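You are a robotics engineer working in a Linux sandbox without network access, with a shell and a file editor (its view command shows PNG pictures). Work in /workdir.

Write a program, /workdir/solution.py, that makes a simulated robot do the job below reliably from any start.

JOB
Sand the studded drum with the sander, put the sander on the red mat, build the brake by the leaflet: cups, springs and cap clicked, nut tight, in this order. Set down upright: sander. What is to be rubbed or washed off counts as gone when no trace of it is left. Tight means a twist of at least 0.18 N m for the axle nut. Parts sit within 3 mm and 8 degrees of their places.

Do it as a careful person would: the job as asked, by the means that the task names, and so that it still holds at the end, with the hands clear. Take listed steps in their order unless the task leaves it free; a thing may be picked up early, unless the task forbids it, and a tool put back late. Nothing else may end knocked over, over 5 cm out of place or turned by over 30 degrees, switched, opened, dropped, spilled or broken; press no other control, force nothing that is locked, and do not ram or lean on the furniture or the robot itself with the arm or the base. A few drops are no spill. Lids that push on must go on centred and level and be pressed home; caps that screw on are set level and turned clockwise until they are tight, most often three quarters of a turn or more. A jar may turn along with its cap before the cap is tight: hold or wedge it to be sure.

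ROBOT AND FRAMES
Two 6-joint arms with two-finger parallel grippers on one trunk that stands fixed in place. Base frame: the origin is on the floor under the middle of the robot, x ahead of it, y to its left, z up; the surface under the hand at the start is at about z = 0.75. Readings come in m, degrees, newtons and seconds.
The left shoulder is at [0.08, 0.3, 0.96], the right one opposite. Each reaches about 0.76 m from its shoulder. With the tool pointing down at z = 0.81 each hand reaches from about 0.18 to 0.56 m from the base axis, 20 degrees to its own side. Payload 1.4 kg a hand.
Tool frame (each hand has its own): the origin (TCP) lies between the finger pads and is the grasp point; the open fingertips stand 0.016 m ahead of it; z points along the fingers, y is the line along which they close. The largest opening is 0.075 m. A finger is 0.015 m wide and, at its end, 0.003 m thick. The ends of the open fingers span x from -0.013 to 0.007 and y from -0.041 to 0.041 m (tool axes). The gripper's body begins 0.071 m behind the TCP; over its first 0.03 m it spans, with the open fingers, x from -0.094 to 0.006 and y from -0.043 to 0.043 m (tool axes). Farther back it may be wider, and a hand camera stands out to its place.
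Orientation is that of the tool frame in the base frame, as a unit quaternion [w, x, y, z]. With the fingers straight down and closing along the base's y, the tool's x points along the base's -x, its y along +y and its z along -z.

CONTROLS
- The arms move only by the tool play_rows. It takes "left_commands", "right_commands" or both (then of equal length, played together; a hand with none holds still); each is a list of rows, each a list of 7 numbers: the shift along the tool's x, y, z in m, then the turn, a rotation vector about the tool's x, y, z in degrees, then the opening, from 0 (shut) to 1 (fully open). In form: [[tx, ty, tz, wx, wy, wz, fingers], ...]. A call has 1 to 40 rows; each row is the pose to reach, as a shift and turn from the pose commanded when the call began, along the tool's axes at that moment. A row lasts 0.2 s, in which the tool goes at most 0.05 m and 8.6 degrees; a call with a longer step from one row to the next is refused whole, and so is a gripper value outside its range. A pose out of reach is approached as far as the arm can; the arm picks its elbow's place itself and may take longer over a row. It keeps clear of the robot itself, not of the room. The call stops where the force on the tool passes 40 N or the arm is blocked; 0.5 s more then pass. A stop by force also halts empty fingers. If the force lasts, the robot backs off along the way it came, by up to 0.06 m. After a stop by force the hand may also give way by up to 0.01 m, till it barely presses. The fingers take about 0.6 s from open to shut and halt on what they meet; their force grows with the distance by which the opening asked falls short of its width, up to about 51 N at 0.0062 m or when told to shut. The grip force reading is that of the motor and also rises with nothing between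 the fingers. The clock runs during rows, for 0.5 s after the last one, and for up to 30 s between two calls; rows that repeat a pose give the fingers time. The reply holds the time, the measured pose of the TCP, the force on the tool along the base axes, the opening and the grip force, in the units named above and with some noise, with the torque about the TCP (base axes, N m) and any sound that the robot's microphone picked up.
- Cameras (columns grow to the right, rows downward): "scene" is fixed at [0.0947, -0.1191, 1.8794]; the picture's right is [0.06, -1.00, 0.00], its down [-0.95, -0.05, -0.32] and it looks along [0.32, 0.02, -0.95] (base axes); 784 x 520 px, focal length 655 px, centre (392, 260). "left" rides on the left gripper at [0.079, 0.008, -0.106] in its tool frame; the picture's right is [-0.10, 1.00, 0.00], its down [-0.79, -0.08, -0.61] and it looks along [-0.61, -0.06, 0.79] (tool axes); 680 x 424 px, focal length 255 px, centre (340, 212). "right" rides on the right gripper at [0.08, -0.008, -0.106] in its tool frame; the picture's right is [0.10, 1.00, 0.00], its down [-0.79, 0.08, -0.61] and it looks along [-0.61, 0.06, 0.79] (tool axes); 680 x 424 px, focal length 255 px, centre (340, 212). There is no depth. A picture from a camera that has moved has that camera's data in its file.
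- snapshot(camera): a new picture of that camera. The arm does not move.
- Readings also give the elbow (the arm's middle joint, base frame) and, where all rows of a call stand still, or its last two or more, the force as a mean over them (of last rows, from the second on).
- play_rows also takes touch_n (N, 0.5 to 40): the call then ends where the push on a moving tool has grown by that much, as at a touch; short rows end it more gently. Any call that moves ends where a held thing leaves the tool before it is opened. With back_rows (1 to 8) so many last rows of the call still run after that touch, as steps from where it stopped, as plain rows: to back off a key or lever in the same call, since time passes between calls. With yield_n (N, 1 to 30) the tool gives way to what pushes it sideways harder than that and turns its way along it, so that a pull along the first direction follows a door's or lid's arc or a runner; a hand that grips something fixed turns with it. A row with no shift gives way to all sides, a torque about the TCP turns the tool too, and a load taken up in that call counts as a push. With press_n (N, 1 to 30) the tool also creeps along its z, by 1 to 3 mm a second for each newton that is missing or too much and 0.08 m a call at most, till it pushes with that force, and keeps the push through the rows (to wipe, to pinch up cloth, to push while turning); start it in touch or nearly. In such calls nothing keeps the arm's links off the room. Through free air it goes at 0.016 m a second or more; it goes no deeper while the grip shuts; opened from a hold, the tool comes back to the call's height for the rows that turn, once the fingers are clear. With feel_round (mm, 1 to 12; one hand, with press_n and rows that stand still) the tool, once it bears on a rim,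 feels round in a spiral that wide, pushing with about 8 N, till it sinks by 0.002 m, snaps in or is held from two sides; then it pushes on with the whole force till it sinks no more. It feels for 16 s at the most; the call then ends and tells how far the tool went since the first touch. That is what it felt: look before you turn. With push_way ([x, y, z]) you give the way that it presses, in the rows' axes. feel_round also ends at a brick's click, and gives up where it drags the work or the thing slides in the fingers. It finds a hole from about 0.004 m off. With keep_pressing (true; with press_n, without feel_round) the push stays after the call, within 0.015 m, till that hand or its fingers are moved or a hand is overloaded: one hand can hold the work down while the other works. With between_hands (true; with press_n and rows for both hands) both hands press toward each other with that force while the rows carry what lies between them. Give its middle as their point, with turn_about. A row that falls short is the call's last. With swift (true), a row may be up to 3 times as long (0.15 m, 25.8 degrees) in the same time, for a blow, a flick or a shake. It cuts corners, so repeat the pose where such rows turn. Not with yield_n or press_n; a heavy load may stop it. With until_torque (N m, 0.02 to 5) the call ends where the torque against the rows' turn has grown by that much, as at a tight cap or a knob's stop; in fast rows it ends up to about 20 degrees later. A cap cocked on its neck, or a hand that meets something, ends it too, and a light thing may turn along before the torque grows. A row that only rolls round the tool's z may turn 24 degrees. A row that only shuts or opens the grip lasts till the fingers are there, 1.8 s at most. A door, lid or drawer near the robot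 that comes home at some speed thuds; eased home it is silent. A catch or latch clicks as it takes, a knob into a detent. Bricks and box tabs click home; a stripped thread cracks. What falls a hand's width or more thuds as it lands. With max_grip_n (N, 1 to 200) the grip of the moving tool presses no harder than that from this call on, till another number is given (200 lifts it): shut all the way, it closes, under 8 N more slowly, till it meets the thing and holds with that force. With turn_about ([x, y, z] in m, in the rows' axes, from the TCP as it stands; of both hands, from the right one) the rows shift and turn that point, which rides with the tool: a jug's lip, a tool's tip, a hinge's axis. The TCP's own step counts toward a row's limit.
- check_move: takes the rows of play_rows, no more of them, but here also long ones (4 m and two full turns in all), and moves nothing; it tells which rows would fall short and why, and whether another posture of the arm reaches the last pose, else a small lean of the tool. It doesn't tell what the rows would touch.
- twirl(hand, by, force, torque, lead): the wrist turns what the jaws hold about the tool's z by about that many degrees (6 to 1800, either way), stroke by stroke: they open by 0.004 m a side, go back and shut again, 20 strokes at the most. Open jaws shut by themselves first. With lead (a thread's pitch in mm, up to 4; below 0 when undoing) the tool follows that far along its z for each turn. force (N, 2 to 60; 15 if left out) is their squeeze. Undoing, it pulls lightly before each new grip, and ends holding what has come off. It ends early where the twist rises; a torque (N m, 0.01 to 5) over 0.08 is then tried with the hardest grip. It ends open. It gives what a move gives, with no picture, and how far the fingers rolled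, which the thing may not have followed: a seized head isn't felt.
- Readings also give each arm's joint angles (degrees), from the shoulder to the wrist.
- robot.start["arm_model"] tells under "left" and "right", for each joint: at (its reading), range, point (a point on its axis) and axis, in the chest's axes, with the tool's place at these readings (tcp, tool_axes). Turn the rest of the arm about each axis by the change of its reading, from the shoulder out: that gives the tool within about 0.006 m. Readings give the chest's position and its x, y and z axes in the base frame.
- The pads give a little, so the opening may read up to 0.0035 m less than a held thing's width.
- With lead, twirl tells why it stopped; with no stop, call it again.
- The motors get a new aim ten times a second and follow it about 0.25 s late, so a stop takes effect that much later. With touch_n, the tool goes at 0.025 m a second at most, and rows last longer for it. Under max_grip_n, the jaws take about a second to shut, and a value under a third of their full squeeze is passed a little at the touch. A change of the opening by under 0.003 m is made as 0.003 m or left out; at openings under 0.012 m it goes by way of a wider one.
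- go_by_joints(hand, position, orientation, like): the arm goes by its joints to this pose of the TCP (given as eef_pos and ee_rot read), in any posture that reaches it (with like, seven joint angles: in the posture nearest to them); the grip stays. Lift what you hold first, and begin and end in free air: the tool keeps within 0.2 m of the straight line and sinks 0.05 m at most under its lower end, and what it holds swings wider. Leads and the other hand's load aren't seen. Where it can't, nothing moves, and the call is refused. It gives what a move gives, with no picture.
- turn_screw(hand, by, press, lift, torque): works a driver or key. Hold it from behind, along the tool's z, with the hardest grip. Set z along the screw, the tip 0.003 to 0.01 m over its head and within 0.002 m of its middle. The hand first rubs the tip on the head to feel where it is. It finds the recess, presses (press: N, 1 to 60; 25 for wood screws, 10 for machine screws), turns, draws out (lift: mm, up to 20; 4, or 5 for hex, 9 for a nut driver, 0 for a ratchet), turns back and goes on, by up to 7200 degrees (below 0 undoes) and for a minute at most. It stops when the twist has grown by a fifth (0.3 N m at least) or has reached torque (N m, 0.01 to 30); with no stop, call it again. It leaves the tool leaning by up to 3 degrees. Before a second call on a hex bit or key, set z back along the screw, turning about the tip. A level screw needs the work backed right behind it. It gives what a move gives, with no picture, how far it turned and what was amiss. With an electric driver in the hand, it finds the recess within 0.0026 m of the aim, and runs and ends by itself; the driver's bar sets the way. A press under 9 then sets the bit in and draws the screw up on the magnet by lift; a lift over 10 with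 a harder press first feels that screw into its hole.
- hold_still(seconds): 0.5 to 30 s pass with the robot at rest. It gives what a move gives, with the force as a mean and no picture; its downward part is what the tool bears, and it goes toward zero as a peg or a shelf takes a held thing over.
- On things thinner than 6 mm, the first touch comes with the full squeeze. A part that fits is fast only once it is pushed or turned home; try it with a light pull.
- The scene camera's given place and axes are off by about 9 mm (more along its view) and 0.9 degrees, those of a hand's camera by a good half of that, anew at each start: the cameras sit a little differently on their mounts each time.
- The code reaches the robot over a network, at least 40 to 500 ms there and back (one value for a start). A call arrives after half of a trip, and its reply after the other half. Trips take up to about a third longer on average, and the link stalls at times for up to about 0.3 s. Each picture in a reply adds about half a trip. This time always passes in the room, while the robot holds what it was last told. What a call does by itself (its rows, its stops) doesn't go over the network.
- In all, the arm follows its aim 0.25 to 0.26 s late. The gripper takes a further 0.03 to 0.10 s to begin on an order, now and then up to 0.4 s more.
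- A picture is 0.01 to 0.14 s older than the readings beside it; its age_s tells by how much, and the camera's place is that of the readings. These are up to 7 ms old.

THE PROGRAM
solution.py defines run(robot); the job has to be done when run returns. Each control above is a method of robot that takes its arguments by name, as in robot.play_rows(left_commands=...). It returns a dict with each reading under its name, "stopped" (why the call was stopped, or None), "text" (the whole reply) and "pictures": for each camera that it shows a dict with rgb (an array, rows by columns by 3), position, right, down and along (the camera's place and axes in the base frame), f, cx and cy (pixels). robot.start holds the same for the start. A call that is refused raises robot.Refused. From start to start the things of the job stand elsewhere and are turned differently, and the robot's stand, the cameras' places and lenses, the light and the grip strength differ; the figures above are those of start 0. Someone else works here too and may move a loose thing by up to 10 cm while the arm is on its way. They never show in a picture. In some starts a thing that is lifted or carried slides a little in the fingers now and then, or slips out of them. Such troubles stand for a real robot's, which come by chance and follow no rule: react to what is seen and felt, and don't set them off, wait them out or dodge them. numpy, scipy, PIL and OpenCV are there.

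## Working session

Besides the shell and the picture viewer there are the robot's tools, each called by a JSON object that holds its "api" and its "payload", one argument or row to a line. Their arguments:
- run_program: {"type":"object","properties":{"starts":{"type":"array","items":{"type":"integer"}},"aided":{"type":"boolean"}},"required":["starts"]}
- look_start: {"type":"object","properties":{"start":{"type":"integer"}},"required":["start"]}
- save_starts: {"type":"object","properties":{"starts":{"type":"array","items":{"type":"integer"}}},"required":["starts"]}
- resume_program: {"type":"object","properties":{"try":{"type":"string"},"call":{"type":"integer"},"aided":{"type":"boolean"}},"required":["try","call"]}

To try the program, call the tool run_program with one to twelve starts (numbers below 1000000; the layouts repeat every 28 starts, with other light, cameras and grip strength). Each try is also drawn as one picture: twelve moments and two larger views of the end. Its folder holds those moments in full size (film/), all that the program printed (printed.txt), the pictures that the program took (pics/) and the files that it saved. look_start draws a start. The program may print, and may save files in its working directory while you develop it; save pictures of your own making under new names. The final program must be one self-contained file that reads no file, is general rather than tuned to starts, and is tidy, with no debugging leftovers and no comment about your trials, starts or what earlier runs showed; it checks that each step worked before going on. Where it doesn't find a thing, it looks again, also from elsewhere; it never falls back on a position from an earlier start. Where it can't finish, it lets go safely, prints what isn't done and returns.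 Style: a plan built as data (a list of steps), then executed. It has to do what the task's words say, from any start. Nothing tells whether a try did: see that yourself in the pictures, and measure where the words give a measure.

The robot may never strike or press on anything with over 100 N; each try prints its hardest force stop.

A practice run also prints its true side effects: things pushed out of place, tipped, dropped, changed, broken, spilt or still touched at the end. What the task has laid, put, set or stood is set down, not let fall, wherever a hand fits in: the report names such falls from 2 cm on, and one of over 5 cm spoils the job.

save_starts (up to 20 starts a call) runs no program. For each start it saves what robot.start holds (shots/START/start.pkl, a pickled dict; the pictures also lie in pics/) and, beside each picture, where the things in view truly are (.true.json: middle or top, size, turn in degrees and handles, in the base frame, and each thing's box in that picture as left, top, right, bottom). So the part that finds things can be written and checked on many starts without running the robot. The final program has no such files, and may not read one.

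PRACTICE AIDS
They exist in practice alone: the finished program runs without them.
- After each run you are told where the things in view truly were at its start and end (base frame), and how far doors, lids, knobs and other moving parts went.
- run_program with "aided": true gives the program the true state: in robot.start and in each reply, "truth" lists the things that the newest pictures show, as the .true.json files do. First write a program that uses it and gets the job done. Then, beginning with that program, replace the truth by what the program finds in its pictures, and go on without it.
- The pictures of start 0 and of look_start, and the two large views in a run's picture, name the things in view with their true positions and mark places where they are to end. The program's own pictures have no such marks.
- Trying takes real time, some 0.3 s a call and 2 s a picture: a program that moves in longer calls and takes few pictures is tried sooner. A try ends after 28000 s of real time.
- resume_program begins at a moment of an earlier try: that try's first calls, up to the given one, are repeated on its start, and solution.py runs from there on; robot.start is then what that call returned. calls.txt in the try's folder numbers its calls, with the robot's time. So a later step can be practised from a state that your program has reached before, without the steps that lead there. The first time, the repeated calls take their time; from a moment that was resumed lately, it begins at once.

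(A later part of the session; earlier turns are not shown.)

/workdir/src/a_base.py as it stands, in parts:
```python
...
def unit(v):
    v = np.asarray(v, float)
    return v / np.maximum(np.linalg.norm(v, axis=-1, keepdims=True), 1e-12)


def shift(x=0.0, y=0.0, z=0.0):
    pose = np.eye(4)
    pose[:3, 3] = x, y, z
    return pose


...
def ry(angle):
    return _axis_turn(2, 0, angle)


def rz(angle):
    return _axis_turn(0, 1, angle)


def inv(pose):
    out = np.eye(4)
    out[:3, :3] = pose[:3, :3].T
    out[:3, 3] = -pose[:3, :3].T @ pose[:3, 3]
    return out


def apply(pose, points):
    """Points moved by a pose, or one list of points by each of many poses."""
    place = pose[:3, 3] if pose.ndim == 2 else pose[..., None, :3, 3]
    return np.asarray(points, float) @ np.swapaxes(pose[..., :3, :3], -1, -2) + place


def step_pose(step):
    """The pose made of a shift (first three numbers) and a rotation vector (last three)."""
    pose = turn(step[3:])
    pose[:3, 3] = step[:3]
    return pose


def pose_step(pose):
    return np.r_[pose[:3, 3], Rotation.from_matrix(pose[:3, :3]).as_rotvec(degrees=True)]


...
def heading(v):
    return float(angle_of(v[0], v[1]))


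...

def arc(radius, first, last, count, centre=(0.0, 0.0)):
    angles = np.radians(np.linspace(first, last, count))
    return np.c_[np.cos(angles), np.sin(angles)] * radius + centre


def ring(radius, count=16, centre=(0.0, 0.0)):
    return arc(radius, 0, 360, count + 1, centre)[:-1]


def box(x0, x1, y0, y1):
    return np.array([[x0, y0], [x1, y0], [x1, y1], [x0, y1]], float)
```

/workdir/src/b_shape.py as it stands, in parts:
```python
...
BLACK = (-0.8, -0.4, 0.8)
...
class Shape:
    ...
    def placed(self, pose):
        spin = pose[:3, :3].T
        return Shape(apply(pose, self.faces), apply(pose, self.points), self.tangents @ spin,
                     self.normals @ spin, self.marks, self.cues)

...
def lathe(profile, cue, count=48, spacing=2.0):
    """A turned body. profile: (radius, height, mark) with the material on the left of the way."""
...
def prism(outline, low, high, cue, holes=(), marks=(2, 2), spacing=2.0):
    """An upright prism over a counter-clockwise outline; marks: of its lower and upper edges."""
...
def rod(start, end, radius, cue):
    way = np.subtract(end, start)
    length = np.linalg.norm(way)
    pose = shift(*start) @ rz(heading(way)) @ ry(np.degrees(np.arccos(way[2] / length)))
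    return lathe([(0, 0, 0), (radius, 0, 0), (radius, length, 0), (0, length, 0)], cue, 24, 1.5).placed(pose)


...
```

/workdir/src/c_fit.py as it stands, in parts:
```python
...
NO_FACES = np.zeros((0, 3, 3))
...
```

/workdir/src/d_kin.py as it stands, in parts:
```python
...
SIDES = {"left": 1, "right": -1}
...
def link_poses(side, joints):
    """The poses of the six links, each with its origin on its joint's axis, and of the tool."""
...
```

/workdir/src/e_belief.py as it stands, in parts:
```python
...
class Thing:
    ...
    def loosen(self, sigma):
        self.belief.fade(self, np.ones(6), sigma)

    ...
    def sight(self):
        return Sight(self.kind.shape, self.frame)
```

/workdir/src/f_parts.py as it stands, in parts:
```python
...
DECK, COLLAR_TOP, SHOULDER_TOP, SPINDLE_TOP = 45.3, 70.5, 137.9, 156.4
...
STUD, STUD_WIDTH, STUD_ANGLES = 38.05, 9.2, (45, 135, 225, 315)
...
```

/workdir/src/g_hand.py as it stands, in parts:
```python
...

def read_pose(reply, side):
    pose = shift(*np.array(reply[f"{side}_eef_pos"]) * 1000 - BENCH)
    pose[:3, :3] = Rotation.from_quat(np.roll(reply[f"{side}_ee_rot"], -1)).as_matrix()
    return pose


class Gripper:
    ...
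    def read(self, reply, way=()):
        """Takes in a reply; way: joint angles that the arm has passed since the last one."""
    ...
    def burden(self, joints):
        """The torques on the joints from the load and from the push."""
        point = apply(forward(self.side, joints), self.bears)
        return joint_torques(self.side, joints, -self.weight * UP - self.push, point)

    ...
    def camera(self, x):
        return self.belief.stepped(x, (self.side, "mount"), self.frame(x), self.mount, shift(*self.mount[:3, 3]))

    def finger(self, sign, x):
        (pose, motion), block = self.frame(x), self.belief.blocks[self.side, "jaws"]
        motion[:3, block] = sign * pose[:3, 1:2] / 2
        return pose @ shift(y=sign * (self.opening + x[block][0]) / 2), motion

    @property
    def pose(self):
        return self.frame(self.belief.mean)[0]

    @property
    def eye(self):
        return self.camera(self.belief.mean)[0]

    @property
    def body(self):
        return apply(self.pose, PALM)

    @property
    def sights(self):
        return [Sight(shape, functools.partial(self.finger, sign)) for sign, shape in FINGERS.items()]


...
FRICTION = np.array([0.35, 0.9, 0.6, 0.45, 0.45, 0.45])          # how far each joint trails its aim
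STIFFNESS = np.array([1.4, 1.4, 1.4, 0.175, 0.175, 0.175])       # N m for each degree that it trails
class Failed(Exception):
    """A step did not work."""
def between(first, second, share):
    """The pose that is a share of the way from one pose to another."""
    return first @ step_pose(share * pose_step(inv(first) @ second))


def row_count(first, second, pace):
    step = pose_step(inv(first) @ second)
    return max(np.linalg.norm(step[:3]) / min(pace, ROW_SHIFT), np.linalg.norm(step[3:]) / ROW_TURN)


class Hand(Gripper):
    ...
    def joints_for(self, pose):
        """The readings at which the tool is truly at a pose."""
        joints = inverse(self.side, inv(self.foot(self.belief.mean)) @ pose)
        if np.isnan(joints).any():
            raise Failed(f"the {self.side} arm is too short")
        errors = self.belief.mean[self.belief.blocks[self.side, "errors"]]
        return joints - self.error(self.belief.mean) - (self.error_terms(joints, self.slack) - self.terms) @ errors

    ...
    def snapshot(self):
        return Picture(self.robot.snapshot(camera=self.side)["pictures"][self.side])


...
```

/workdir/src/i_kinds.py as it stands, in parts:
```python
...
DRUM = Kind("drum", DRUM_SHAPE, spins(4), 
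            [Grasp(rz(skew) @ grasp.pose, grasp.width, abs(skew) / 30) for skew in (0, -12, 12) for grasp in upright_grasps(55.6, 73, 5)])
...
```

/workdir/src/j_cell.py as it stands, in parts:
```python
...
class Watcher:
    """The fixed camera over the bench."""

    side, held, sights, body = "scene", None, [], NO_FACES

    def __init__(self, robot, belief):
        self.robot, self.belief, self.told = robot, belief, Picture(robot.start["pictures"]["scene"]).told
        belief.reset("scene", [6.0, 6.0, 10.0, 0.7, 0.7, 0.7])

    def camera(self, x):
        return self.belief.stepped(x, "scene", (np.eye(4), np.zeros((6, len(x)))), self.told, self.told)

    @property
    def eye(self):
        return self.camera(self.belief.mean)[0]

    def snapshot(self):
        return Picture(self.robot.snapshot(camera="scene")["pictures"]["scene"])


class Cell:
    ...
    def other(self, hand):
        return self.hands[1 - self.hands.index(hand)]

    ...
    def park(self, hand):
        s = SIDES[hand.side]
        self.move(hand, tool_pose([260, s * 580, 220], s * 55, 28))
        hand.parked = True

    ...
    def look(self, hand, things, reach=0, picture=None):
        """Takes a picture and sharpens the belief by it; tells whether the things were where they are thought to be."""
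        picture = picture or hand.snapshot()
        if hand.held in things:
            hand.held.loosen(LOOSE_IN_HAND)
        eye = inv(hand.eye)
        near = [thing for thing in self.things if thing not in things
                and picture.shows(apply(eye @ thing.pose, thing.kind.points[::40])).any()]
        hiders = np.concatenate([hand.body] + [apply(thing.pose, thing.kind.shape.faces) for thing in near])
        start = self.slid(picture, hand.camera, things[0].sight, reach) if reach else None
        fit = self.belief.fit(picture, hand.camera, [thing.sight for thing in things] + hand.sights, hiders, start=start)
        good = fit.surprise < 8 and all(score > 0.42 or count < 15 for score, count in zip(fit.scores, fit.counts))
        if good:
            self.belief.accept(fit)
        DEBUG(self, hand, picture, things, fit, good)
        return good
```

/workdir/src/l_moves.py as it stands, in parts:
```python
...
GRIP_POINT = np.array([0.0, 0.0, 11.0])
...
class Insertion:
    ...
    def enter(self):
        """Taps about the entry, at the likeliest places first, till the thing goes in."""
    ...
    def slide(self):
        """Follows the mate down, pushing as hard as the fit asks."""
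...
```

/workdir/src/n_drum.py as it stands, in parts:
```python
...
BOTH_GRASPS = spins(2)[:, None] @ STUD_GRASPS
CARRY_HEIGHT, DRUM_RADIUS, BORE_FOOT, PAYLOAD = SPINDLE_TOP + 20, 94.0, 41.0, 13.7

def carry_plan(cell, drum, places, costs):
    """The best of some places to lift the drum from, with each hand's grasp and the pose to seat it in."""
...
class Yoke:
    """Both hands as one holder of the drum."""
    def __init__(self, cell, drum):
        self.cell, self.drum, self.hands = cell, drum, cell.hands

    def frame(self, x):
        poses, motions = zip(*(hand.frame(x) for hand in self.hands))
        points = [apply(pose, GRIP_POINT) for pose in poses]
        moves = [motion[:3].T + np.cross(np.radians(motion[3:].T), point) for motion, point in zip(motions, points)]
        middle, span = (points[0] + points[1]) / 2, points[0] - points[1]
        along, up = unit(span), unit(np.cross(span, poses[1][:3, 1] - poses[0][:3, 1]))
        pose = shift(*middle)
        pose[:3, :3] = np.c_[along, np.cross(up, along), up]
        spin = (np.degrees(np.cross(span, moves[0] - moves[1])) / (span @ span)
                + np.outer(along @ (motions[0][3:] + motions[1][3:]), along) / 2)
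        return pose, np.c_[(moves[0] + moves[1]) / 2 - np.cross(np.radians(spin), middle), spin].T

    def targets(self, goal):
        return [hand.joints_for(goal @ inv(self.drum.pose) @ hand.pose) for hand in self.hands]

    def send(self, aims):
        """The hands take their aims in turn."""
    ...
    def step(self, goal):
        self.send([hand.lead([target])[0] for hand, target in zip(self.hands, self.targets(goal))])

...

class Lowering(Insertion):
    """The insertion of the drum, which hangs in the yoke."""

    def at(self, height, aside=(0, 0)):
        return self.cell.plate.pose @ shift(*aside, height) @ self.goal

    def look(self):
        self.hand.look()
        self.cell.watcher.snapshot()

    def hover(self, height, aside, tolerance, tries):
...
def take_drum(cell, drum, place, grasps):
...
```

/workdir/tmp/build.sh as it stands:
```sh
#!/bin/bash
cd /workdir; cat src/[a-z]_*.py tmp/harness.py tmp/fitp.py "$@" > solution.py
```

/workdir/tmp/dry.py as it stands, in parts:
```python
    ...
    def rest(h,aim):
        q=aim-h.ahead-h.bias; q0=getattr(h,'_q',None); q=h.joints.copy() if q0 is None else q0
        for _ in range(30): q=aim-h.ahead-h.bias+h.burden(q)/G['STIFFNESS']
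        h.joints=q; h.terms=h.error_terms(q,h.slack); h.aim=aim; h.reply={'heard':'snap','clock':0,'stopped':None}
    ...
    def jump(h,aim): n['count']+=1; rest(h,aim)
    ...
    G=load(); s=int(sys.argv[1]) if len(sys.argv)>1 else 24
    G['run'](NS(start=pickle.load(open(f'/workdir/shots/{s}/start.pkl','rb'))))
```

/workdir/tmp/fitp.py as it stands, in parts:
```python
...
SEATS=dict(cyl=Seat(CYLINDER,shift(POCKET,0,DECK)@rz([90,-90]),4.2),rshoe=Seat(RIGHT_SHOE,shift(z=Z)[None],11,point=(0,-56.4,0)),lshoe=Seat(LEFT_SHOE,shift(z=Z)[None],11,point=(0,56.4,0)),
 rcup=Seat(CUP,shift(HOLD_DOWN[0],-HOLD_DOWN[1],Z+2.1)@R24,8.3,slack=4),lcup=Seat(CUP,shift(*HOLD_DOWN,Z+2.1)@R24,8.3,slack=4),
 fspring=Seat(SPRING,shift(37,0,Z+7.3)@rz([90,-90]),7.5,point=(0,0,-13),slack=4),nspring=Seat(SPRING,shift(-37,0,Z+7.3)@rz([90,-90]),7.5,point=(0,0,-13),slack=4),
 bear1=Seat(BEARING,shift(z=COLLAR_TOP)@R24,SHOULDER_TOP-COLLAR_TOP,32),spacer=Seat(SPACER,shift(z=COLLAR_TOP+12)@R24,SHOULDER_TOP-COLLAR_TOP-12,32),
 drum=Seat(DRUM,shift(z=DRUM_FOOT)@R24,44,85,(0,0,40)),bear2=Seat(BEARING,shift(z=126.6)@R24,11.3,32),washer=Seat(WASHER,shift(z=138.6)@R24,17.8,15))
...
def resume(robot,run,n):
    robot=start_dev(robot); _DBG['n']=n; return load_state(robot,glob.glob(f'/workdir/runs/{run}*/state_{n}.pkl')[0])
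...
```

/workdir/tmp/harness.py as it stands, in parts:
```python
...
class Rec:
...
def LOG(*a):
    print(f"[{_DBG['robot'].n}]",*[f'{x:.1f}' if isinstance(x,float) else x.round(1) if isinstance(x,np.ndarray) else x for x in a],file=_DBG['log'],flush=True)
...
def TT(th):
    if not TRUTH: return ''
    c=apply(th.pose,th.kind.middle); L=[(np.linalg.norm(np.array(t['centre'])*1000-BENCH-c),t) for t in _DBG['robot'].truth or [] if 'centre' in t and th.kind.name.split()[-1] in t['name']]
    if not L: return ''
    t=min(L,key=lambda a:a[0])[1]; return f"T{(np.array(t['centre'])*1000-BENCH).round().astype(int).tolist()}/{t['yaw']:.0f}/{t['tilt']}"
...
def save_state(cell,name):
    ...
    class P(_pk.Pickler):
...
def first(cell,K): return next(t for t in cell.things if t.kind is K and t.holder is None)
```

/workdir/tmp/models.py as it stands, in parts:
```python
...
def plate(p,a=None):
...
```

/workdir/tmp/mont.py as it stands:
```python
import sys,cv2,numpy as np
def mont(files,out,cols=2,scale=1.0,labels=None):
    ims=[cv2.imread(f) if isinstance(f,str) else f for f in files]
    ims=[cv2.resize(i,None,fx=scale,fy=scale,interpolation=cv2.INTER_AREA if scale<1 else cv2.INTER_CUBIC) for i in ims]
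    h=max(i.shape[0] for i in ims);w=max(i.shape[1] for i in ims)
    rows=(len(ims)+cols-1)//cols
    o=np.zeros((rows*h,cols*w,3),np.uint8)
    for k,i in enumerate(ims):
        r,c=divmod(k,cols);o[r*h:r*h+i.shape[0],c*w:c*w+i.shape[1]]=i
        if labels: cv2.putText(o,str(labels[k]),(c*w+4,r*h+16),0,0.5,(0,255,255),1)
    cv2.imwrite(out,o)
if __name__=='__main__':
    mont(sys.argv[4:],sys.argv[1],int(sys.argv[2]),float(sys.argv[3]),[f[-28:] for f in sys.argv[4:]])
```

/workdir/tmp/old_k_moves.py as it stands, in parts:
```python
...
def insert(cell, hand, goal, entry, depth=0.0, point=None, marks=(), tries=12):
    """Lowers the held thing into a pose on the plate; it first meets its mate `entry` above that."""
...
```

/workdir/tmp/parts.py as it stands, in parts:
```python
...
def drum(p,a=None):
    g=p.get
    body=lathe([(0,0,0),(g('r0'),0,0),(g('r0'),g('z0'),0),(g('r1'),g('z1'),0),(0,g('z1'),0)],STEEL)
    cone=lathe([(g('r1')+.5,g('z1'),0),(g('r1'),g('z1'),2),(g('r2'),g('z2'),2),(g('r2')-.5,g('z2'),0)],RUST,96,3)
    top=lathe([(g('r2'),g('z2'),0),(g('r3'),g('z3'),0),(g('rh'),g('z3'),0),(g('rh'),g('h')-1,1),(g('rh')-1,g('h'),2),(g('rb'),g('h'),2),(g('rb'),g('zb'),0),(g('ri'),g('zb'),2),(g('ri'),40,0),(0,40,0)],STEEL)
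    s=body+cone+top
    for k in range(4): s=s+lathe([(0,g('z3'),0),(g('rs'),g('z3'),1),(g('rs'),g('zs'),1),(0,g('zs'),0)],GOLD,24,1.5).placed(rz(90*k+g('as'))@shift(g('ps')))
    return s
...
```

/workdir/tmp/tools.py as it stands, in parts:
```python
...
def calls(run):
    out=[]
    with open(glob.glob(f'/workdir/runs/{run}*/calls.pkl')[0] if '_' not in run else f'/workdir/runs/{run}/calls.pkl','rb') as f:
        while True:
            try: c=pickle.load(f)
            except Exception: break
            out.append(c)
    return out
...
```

```bash
cd /workdir && tmp/e <<'E'
cut('src/n_drum.py','    def targets(self, goal):','class Lowering','''    def step(self, goal, calm=True):
        """The hands, in turn, take the aims that bring the drum to a pose."""
        middle = shift(*apply(goal, [0, 0, 76]))
        command, aims = middle @ step_pose(self.trim) @ inv(middle) @ goal, []
        for hand, hold in zip(self.hands, self.holds):
            way = hand.joints_for(goal @ inv(self.drum.pose) @ hold) - hand.joints_for(hold_now := self.drum.pose @ hold)
            aims.append(None)
        self.send(aims, calm)

''')
cut('src/n_drum.py','    def step(self, goal, calm=True):','class Lowering','''    def step(self, goal, calm=True):
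        """The hands, in turn, take the aims that bring the drum to a pose; calm: it is left to come to rest."""
        middle = shift(*apply(goal, [0, 0, STUD_GRIP]))
        command, now = middle @ step_pose(self.trim) @ inv(middle) @ goal, self.drum.pose
        for hand, hold in zip(self.hands, self.holds):
            way, target = hand.joints_for(goal @ hold) - hand.joints_for(now @ hold), hand.joints_for(command @ hold)
            hand.ahead = np.clip(0.4 * hand.ahead + 2 * way, -FRICTION, FRICTION)
            trouble = hand.jump(target + hand.ahead - hand.burden(target) / STIFFNESS)
            self.cell.other(hand).read(hand.reply)
            if trouble or hand.opening < STUD_WIDTH / 2:
                raise Failed(f"the {hand.side} hand lost the drum")
        if calm:
            reply = self.cell.robot.hold_still(seconds=0.5)
            for hand in self.hands:
                hand.read(reply)
        LOG("y", *[p.round(1) for p in [pose_step(inv(self.cell.plate.pose) @ x) for x in (goal, self.drum.pose)]], *[(round(float(h.weight), 1), h.force.round().astype(int).tolist(), int(h.joints[2])) for h in self.hands], TT(self.drum))

    def learn(self, goal, gain=0.5):
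        """Corrects the hands' shares of the weight, and the trim, by how far the drum hangs from a pose."""
        middle, pose = shift(*apply(goal, [0, 0, STUD_GRIP])), self.drum.pose
        miss = pose_step(inv(middle) @ goal @ inv(pose) @ middle)
        self.trim = np.clip(self.trim + gain * miss * [1, 1, 0, 1, 1, 0], -TRIM_RANGE, TRIM_RANGE)
        for hand, hold in zip(self.hands, self.holds):
            low = apply(goal @ hold, GRIP_POINT)[2] - apply(pose @ hold, GRIP_POINT)[2]
            hand.weight = min(hand.weight + np.clip(0.08 * gain * low, -1.5, 1.5), PAYLOAD)

    def go(self, goal, pace=25.0):
        start = self.drum.pose
        count = int(np.ceil(row_count(start, goal, pace)))
        for k in range(1, count + 1):
            pose = between(start, goal, k / count)
            self.step(pose, k == count)
            self.learn(pose, 0.25)

    def settle(self, goal, tolerance, tries):
        """Tolerances: sideways at the drum's bore, in height, and of its tilt. Tells whether they were met."""
        for attempt in range(tries + 1):
            miss = pose_step(inv(goal @ shift(z=BORE_FOOT)) @ self.drum.pose @ shift(z=BORE_FOOT))
            met = np.less([np.hypot(*miss[:2]), abs(miss[2]), np.hypot(*miss[3:5])], tolerance).all()
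            if met or attempt == tries:
                return met
            self.learn(goal)
            self.step(goal)

    def look(self):
        self.drum.loosen([0.3, 0.3, 0.3, 0.3, 0.5, 0.3])
        for camera in *self.hands, self.cell.watcher:
            self.cell.look(camera, [self.drum])


''')
sub('src/n_drum.py','''        self.cell, self.drum, self.hands = cell, drum, cell.hands
''','''        self.cell, self.drum, self.hands, self.trim = cell, drum, cell.hands, np.zeros(6)
        self.holds = [inv(drum.pose) @ hand.pose for hand in cell.hands]
''')
sub('src/n_drum.py','''        self.hand.look()
        self.cell.watcher.snapshot()
''','''        self.hand.look()
''')
sub('src/n_drum.py','BORE_FOOT, PAYLOAD = SPINDLE_TOP + 20, 94.0, 41.0, 13.7','BORE_FOOT, STUD_GRIP = SPINDLE_TOP + 16, 94.0, 41.0, 76.0\nPAYLOAD, TRIM_RANGE = 13.7, np.array([10, 10, 0, 4, 4, 0])')
sub('src/j_cell.py','''    side, held, sights, body = "scene", None, [], NO_FACES''','''    side, held, sights = "scene", None, []''')
sub('src/j_cell.py','''        hiders = np.concatenate([hand.body] + [apply''','''        hiders = np.concatenate([own.body if own is hand else own.solid for own in self.hands]
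                                + [apply''')
sub('src/g_hand.py','''    @property
    def sights(self):''','''    @property
    def solid(self):
        """All of the hand and the arm that may hide things from another camera."""
        joints = [link[:3, 3] for link in link_poses(self.side, self.joints)[1:5]]
        fingers = [apply(sight.frame(self.belief.mean)[0], sight.shape.faces) for sight in self.sights]
        arm = [apply(along(*pair), BEAM * [1, 1, np.linalg.norm(pair[1] - pair[0])]) for pair in itertools.pairwise(joints)]
        return np.concatenate([self.body, apply(self.pose, STALK), *fingers, *arm])

    @property
    def sights(self):''')
sub('src/g_hand.py','''

def read_pose''','''STALK = (prism(box(0, 70, -10, 10), -126, -102, BLACK) + prism(box(62, 104, -32, 32), -134, -92, BLACK)).faces
BEAM = prism(ring(48, 6), -0.15, 1.15, BLACK).faces


def read_pose''')
sub('src/b_shape.py','''    way = np.subtract(end, start)
    length = np.linalg.norm(way)
    pose = shift(*start) @ rz(heading(way)) @ ry(np.degrees(np.arccos(way[2] / length)))
    return lathe([(0, 0, 0), (radius, 0, 0), (radius, length, 0), (0, length, 0)], cue, 24, 1.5).placed(pose)''','''    length = np.linalg.norm(np.subtract(end, start))
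    return lathe([(0, 0, 0), (radius, 0, 0), (radius, length, 0), (0, length, 0)], cue, 24, 1.5).placed(along(start, end))''')
sub('src/a_base.py','''def arc(radius''','''def along(start, end):
    """A pose at one point whose z points at another."""
    way = unit(np.subtract(end, start))
    return shift(*start) @ rz(heading(way)) @ ry(np.degrees(np.arccos(way[2])))


def arc(radius''')
sub('src/n_drum.py','along, up = unit(span), unit(np.cross(span, poses[1][:3, 1] - poses[0][:3, 1]))','axis, up = unit(span), unit(np.cross(span, poses[1][:3, 1] - poses[0][:3, 1]))')
sub('src/n_drum.py','np.c_[along, np.cross(up, along), up]','np.c_[axis, np.cross(up, axis), up]')
sub('src/n_drum.py','np.outer(along @ (motions[0][3:] + motions[1][3:]), along)','np.outer(axis @ (motions[0][3:] + motions[1][3:]), axis)')
E
cat > tmp/run12.py <<'E'
def run(robot):
    cell=resume(robot,'043',479)
    try:
        D=first(cell,DRUM); P=cell.plate
        for h in cell.hands: cell.park(h)
        pic=cell.watcher.snapshot(); cell.look(cell.watcher,[P],24,pic); cell.look(cell.watcher,[P,D],0,pic)
        place,grasps,seat=carry_plan(cell,D,D.pose@DRUM.turns,np.zeros(4))
        y=take_drum(cell,D,place,grasps); cell.yoke=y; cell.seat=seat; save_state(cell,'studs')
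        g=D.pose.copy()
        for w in (5,9,11):
            for h in cell.hands: h.weight=w
            y.step(g,False)
        y.settle(shift(z=25)@g,(8,6,2),10)
        I=Lowering(cell,D,SEATS['drum'],inv(P.pose)@cell.seat)
        I.enter(); save_state(cell,'entered'); I.slide(); save_state(cell,'down')
    except Exception: LOG(_tb.format_exc()[-700:])
E
tmp/build.sh tmp/run12.py; sed -i "s/G\['run'\](NS(start/G['run'](NS(hold_still=lambda **k: {},start/" tmp/dry.py;  python tmp/dry.py 24 | cut -c1-220 | tail -22
```

```text
[39] y [ -46.2 -213.8  172.6    0.6    0.1   55.1] [ -46.6 -213.6  172.7    0.7    0.1   55.5] (11.9, [0, 1, -1], 68) (12.0, [1, -1, 1], 74) 
[41] y [ -41.4 -189.8  172.7    0.6    0.1   54.9] [ -41.6 -189.6  172.7    0.8    0.1   55.3] (11.9, [0, 1, -1], 72) (12.0, [1, -1, 1], 75) 
[43] y [ -36.2 -166.1  172.7    0.6    0.1   54.3] [ -36.4 -165.8  172.6    0.9    0.    54.8] (11.9, [0, 1, -1], 75) (12.0, [1, -1, 1], 77) 
[45] y [ -31.  -142.4  172.6    0.5    0.1   53.7] [ -31.2 -142.   172.4    0.8   -0.    54.2] (11.9, [0, 1, -1], 77) (12.1, [1, -1, 1], 77) 
[47] y [ -25.9 -118.6  172.6    0.4    0.1   53.1] [ -26.  -118.2  172.3    0.8   -0.1   53.7] (11.9, [0, 1, -1], 79) (12.1, [1, -1, 1], 77) 
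[49] y [-20.7 -94.9 172.5   0.3   0.1  52.5] [-20.8 -94.5 172.2   0.8  -0.1  53.1] (11.9, [0, 1, -1], 80) (12.1, [1, -1, 1], 76) 
[51] y [-15.5 -71.2 172.5   0.2   0.   51.8] [-15.6 -70.7 172.    0.8  -0.2  52.6] (11.9, [0, 1, -1], 81) (12.1, [1, -1, 1], 74) 
[53] y [-10.3 -47.5 172.5   0.2   0.   51.2] [-10.3 -46.9 171.9   0.7  -0.2  52. ] (11.9, [0, 1, -1], 81) (12.1, [1, -1, 1], 71) 
[55] y [ -5.2 -23.7 172.4   0.1   0.   50.6] [ -5.1 -23.2 171.8   0.7  -0.2  51.5] (11.9, [0, 1, -1], 80) (12.1, [1, -1, 1], 67) 
[57] y [ -0.    0.  172.4   0.    0.   50. ] [  0.1   0.6 171.7   0.6  -0.3  50.9] (12.0, [0, 1, -1], 78) (12.1, [1, -1, 1], 62) 
[59] y [ -0.    0.  172.4   0.   -0.   50. ] [  0.    0.4 171.7   0.5  -0.2  50.9] (12.0, [0, 1, -1], 78) (12.2, [1, -1, 1], 62) 
[64] y [  0.    0.2 151.    0.2  -0.1  50.4] [  0.1   0.5 150.3   0.6  -0.2  51.2] (12.0, [0, 1, -1], 83) (12.2, [1, -1, 1], 66) 
[66] y [ -0.   -0.  130.4  -0.    0.   50. ] [  0.1   0.2 129.7   0.3  -0.1  50.8] (12.0, [0, 1, -1], 86) (12.2, [1, -1, 1], 71) 
[71] y [  0.    0.1 116.6   0.1  -0.1  50.4] [  0.1   0.3 115.9   0.3  -0.1  51.1] (12.0, [0, 1, -1], 89) (12.2, [1, -1, 1], 72) 
[73] y [ -0.    0.  103.5  -0.    0.   50. ] [  0.1   0.1 102.8   0.2  -0.1  50.7] (12.0, [0, 1, -1], 91) (12.2, [1, -1, 1], 75) 
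[78] y [-0.   0.  90.5  0.  -0.  50. ] [ 0.1  0.1 89.8  0.1 -0.1 50.6] (12.0, [0, 1, -1], 92) (12.3, [1, -1, 1], 76) 
[83] y [-0.   0.  81.8  0.  -0.  50. ] [ 0.   0.1 81.   0.1 -0.1 50.6] (12.0, [0, 1, -1], 94) (12.3, [1, -1, 1], 78) 
[85] y [ 0.  0. 69.  0. -0. 50.] [ 0.1  0.1 68.2  0.2 -0.1 50.5] (12.0, [0, 1, -1], 95) (12.3, [1, -1, 1], 79) 
[87] y [ 0.1  0.  56.2  0.  -0.  50. ] [ 0.1  0.1 55.4  0.2 -0.1 50.5] (12.0, [0, 1, -1], 96) (12.3, [1, -1, 1], 80) 
[89] y [ 0.1  0.  43.4  0.  -0.  50. ] [ 0.1  0.2 42.6  0.2 -0.1 50.5] (12.0, [0, 1, -1], 97) (12.3, [1, -1, 1], 81) 
[91] y [ 0.1  0.  39.5  0.  -0.  50. ] [ 0.2  0.2 38.7  0.2 -0.1 50.4] (12.0, [0, 1, -1], 98) (12.3, [1, -1, 1], 82) 
[93] y [ 0.1  0.  39.5  0.  -0.  50. ] [ 0.1  0.2 38.7  0.2 -0.1 50.4] (12.0, [0, 1, -1], 98) (12.3, [1, -1, 1], 82) 
```

{"api": "resume_program", "payload": {
  "try": "runs/043_start24",
  "call": 479,
  "aided": true
}}

```text
start 24: the program ran to its end; ended at 728 s after 43 calls; force stops 0; side effects: br drum is still touched; picture: runs/046_start24/film.png
truly, at the start (base frame, m): sander middle [0.343, -0.138, 0.768], turned -103.0 degrees; studded drum middle [0.55, -0.166, 0.798], turned 51.0 degrees; red mat top [0.36, -0.27, 0.755], turned -90.0 degrees; wheel cylinder middle [0.366, 0.378, 0.763], turned 72.0 degrees; relined shoe middle [0.484, 0.415, 0.764], turned 77.0 degrees; wheel bearing middle [0.345, 0.108, 0.756], turned -36.0 degrees; relined shoe middle [0.422, 0.275, 0.764], turned -97.0 degrees; wheel bearing middle [0.406, 0.184, 0.756], turned 49.0 degrees; spacer tube middle [0.425, 0.061, 0.772], turned -174.0 degrees; axle washer middle [0.365, 0.035, 0.763], turned -90.0 degrees; hold-down cup middle [0.533, 0.488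, 0.756], turned -8.0 degrees; hold-down cup middle [0.375, 0.44, 0.756], turned -128.0 degrees; return spring middle [0.653, 0.217, 0.754], turned -140.0 degrees; return spring middle [0.625, 0.376, 0.754], turned -17.0 degrees; axle nut middle [0.384, -0.025, 0.756], turned -144.0 degrees; dust cap middle [0.639, 0.47, 0.765], turned 4.0 degrees
truly, at the end (base frame, m): sander middle [0.343, -0.138, 0.768], turned -103.0 degrees; studded drum middle [0.48, -0.114, 0.798], turned 66.0 degrees; red mat top [0.36, -0.27, 0.755], turned -90.0 degrees; wheel cylinder middle [0.601, 0.07, 0.809], turned -89.0 degrees; relined shoe middle [0.544, 0.109, 0.809], turned 90.0 degrees; wheel bearing middle [0.545, 0.07, 0.827], turned -46.0 degrees; relined shoe middle [0.544, 0.031, 0.809], turned -90.0 degrees; wheel bearing middle [0.407, 0.184, 0.756], turned 50.0 degrees; spacer tube middle [0.545, 0.07, 0.855], turned 165.0 degrees; axle washer middle [0.365, 0.035, 0.763], turned -90.0 degrees; hold-down cup middle [0.545, 0.014, 0.817], turned -148.0 degrees; return spring middle [0.508, 0.07, 0.812], turned 91.0 degrees; return spring middle [0.582, 0.07, 0.812], turned 88.0 degrees; axle nut middle [0.384, -0.025, 0.756], turned -144.0 degrees; dust cap middle [0.639, 0.47, 0.765], turned 4.0 degrees; cork-lined disc middle [0.455, -0.5, 0.819], turned 0.0 degrees
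```

```bash
cd /workdir && cat > tmp/lg2.sh <<'E'
#!/bin/bash
cd /workdir; R=${1:--}; [ "$R" = "-" ] && R=$(ls runs | tail -1); grep -v '   T ' runs/$R*/log.txt | sed 's/\.0,/,/g; s/\.0\]/]/g; s/  */ /g; s/\[ /[/g; s/\. / /g; s/, /,/g' | cut -c1-${3:-170} | tail -${2:-60}
E
chmod +x tmp/lg2.sh; tmp/lg2.sh - 100
```

```text
[4] look s plate:0.66/578 f0.66 s1.7 
[4] T
[4] look s plate:0.69/510 drum:0.74/488 f0.69 s2.9 
[4] carry plan 3.7 [-45.4 -214.8 0.3] 55.8 [21 18] 50
[7] look l drum:0.64/358 f0.82 s5.5 
[9] look l drum:0.59/297 f0.80 s1.5 
[13] stud [-1.6 -1.1 0.6 0.3 -0.5 0.1] 9.2
[15] look r drum:0.56/338 f0.54 s3.1 
[17] look r drum:0.53/226 f0.45 s2.6 
[21] stud [-0.8 -0.7 -0.2 0.3 -0.5 -0.2] 9.2
[22] look l drum:0.57/170 f0.63 s2.8 
[23] look r drum:0.60/155 f0.69 s3.0 
[24] look s drum:0.74/241 f0.74 s1.1 
[24] saved studs 503
[26] y [-43.8 -215 -0.3 -0.5 0 56.8] [-43.5 -215.9 0 -1 0.2 57.2] (5,[0,3,-2],82) (5,[1,-2,-3],94) T[502,-142,48]/57/0
[28] y [-43.8 -215 -0.3 -0.5 0 56.8] [-43.7 -216.4 -0.2 -1.1 0.3 57.1] (9,[-4,5,-7],82) (9,[1,0,-10],94) T[502,-143,48]/57/0
[30] y [-43.8 -215 -0.3 -0.5 0 56.8] [-44.2 -216.1 -0.4 -0.7 0.3 57.1] (11,[-1,1,-10],82) (11,[-1,1,-9],94) T[502,-143,48]/57/0
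[33] y [-43.8 -215 24.7 -0.5 0 56.8] [-45.7 -215.6 12.2 -0.5 0.6 56.5] (12,[0,0,-14],81) (12,[0,0,-15],93) T[500,-142,59]/57/0
[36] y [-43.8 -215 24.7 -0.5 0 56.8] [-43.7 -217.1 17.2 -0.7 0.1 56.8] (12.5,[0,1,-13],81) (12.5,[1,-1,-14],92) T[502,-144,65]/57/0
[39] y [-43.8 -215 24.7 -0.5 0 56.8] [-41.8 -216.9 19.6 -0.9 -0.1 57.2] (12.8,[1,0,-15],81) (12.8,[2,-2,-14],92) T[504,-144,67]/57/1
[41] y [-41.8 -216.9 41.5 -0.9 -0.1 57.2] [-41.4 -216.4 32 -1.2 0.1 57.8] (12.8,[0,0,-15],80) (12.8,[0,0,-15],90) T[504,-143,79]/57/0
[43] e_state(cell,'entered'); I.slide(); save_state(cell,'down')
 ~~~~~~~^^
 File "solution.py",line 1570,in enter
 chances = np.exp(-0.5 * np.square(asides @ self.approach().T).sum(1))
 ~~~~~~~~~~~~~^^
 File "solution.py",line 1929,in approach
 yoke.go(shift(z=CARRY_HEIGHT - self.thing.pose[2,3]) @ self.thing.pose)
 ~~~~~~~^^^^^^^^^^^^^^^^^^^^^^^^^^^^^^^^^^^^^^^^^^^^^^^^^^^^^^^^^^^^^^^^^
 File "solution.py",line 1896,in go
 self.step(pose,k == count)
 ~~~~~~~~~^^^^^^^^^^^^^^^^^^
 File "solution.py",line 1875,in step
 raise Failed(f"the {hand.side} hand lost the drum")
<run_path>.Failed: the right hand lost the drum
```

```bash
cd /workdir && python - <<'E'
import sys; sys.path.insert(0,'/workdir/tmp')
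from tools import *
C=[c for c in calls('046') if c[0] not in('overlay','start')]
for n in (40,41,42,43):
    name,kw,r=C[n-1]; t=[t for t in r['truth'] if 'drum' in t['name']][0]
    print(n,kw['hand'],r['stopped'],r.get('heard'),r['clock'],t['centre'],t['tilt'],[(r[s+'_opening'],r[s+'_grip_force'],r[s+'_ft_force']) for s in SIDES])
print(C[-1][2]['text'][:600])
E
tail -5 runs/046_start24/calls.txt; cat runs/046_start24/printed.txt
```

```text
40 left None None 724.9 [0.502, -0.14, 0.821] 1 [(0.0092, 59.7, [-3.9, 2.9, -15.1]), (0.0092, 60.0, [0.7, -0.9, -11.5])]
41 right None None 725.7 [0.504, -0.143, 0.829] 0 [(0.0092, 60.1, [0.5, 0.5, -14.8]), (0.0092, 59.8, [-0.2, -0.5, -14.8])]
42 left None None 726.5 [0.5, -0.138, 0.835] 2 [(0.0092, 59.8, [-2.4, 2.3, -16.7]), (0.0092, 60.0, [0.4, -1.1, -11.7])]
43 right stopped (right hand): the held thing left the tool; the commanded pose is now the measured one None 727.6 [0.48, -0.114, 0.798] 0 [(0.0094, 59.0, [0.5, -1.9, -8.8]), (0.0, 45.9, [0.6, -0.2, 0.2])]
clock: 727.6
left_eef_pos: [0.4644, -0.071, 0.8397]
left_ee_rot: [0.273, 0.457, 0.826, -0.189]
left_ft_force: [0.5, -1.9, -8.8]
left_wrist_torque: [0.36, -0.13, 0.0]
left_opening: 0.0094
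left_grip_force: 59.0
left_joint angles: [39.1, 45.0, 0.0, 79.6, 19.3, 74.9, -13.9]
left_elbow: [0.2212, 0.1699, 1.1469]
right_eef_pos: [0.5244, -0.1822, 0.965]
right_ee_rot: [0.49, -0.565, 0.567, 0.346]
right_ft_force: [0.6, -0.2, 0.2]
right_wrist_torque: [-0.01, -0.03, 0.0]
right_opening: 0.0
right_grip_force: 45.9
right_joint angles: [-3.5, 32.4, 0.0, 85.1, 41.7, 17.5, -78.0]
right_elbow: [0.221, -0.3099, 1
518 724.1 s hold_still
519 724.9 s go_by_joints
520 725.7 s go_by_joints
521 726.5 s go_by_joints
522 727.6 s go_by_joints
```

```bash
cd /workdir && cat > tmp/run12.py <<'E'
def run(robot):
    cell=resume(robot,'046',503)
    try:
        y=cell.yoke; D=y.drum; P=cell.plate
        g=D.pose.copy(); st=Yoke.step
        def step(s,*a):
            st(s,*a)
            if D.pose[2,3]>5 and D.pose[2,3]<110:
                D.loosen([0.5,.5,.5,.5,.5,.5])
                for h in cell.hands: cell.look(h,[D])
                LOG('rel',*[pose_step(hold@inv(h.pose)@D.pose@inv(hold)@hold)[3:] for h,hold in zip(y.hands,y.holds)],*[apply(inv(D.pose)@h.pose,GRIP_POINT) for h in y.hands])
        Yoke.step=step
        for w in (5,9,11):
            for h in cell.hands: h.weight=w
            y.step(g,False)
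        y.settle(shift(z=25)@g,(8,6,2),10)
        I=Lowering(cell,D,SEATS['drum'],inv(P.pose)@cell.seat)
        I.enter(); save_state(cell,'entered'); I.slide(); save_state(cell,'down')
    except Exception: LOG(_tb.format_exc()[-200:])
E
tmp/build.sh tmp/run12.py
```

```text
(no output)
```

{"api": "resume_program", "payload": {
  "try": "runs/046_start24",
  "call": 503,
  "aided": true
}}

```text
start 24: the program ran to its end; ended at 837 s after 195 calls; force stops 0; side effects: br drum is still touched; picture: runs/047_start24/film.png
truly, at the start (base frame, m): sander middle [0.343, -0.138, 0.768], turned -103.0 degrees; studded drum middle [0.55, -0.166, 0.798], turned 51.0 degrees; red mat top [0.36, -0.27, 0.755], turned -90.0 degrees; wheel cylinder middle [0.366, 0.378, 0.763], turned 72.0 degrees; relined shoe middle [0.484, 0.415, 0.764], turned 77.0 degrees; wheel bearing middle [0.345, 0.108, 0.756], turned -36.0 degrees; relined shoe middle [0.422, 0.275, 0.764], turned -97.0 degrees; wheel bearing middle [0.406, 0.184, 0.756], turned 49.0 degrees; spacer tube middle [0.425, 0.061, 0.772], turned -174.0 degrees; axle washer middle [0.365, 0.035, 0.763], turned -90.0 degrees; hold-down cup middle [0.533, 0.488, 0.756], turned -8.0 degrees; hold-down cup middle [0.375, 0.44, 0.756], turned -128.0 degrees; return spring middle [0.653, 0.217, 0.754], turned -140.0 degrees; return spring middle [0.625, 0.376, 0.754], turned -17.0 degrees; axle nut middle [0.384, -0.025, 0.756], turned -144.0 degrees; dust cap middle [0.639, 0.47, 0.765], turned 4.0 degrees
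truly, at the end (base frame, m): sander middle [0.343, -0.138, 0.768], turned -103.0 degrees; studded drum middle [0.545, 0.07, 0.841], turned 50.0 degrees; red mat top [0.36, -0.27, 0.755], turned -90.0 degrees; wheel bearing middle [0.407, 0.184, 0.756], turned 50.0 degrees; axle washer middle [0.365, 0.035, 0.763], turned -90.0 degrees; axle nut middle [0.384, -0.025, 0.756], turned -144.0 degrees; brake leaflet middle [0.834, 0.068, 0.883], turned -96.0 degrees
```

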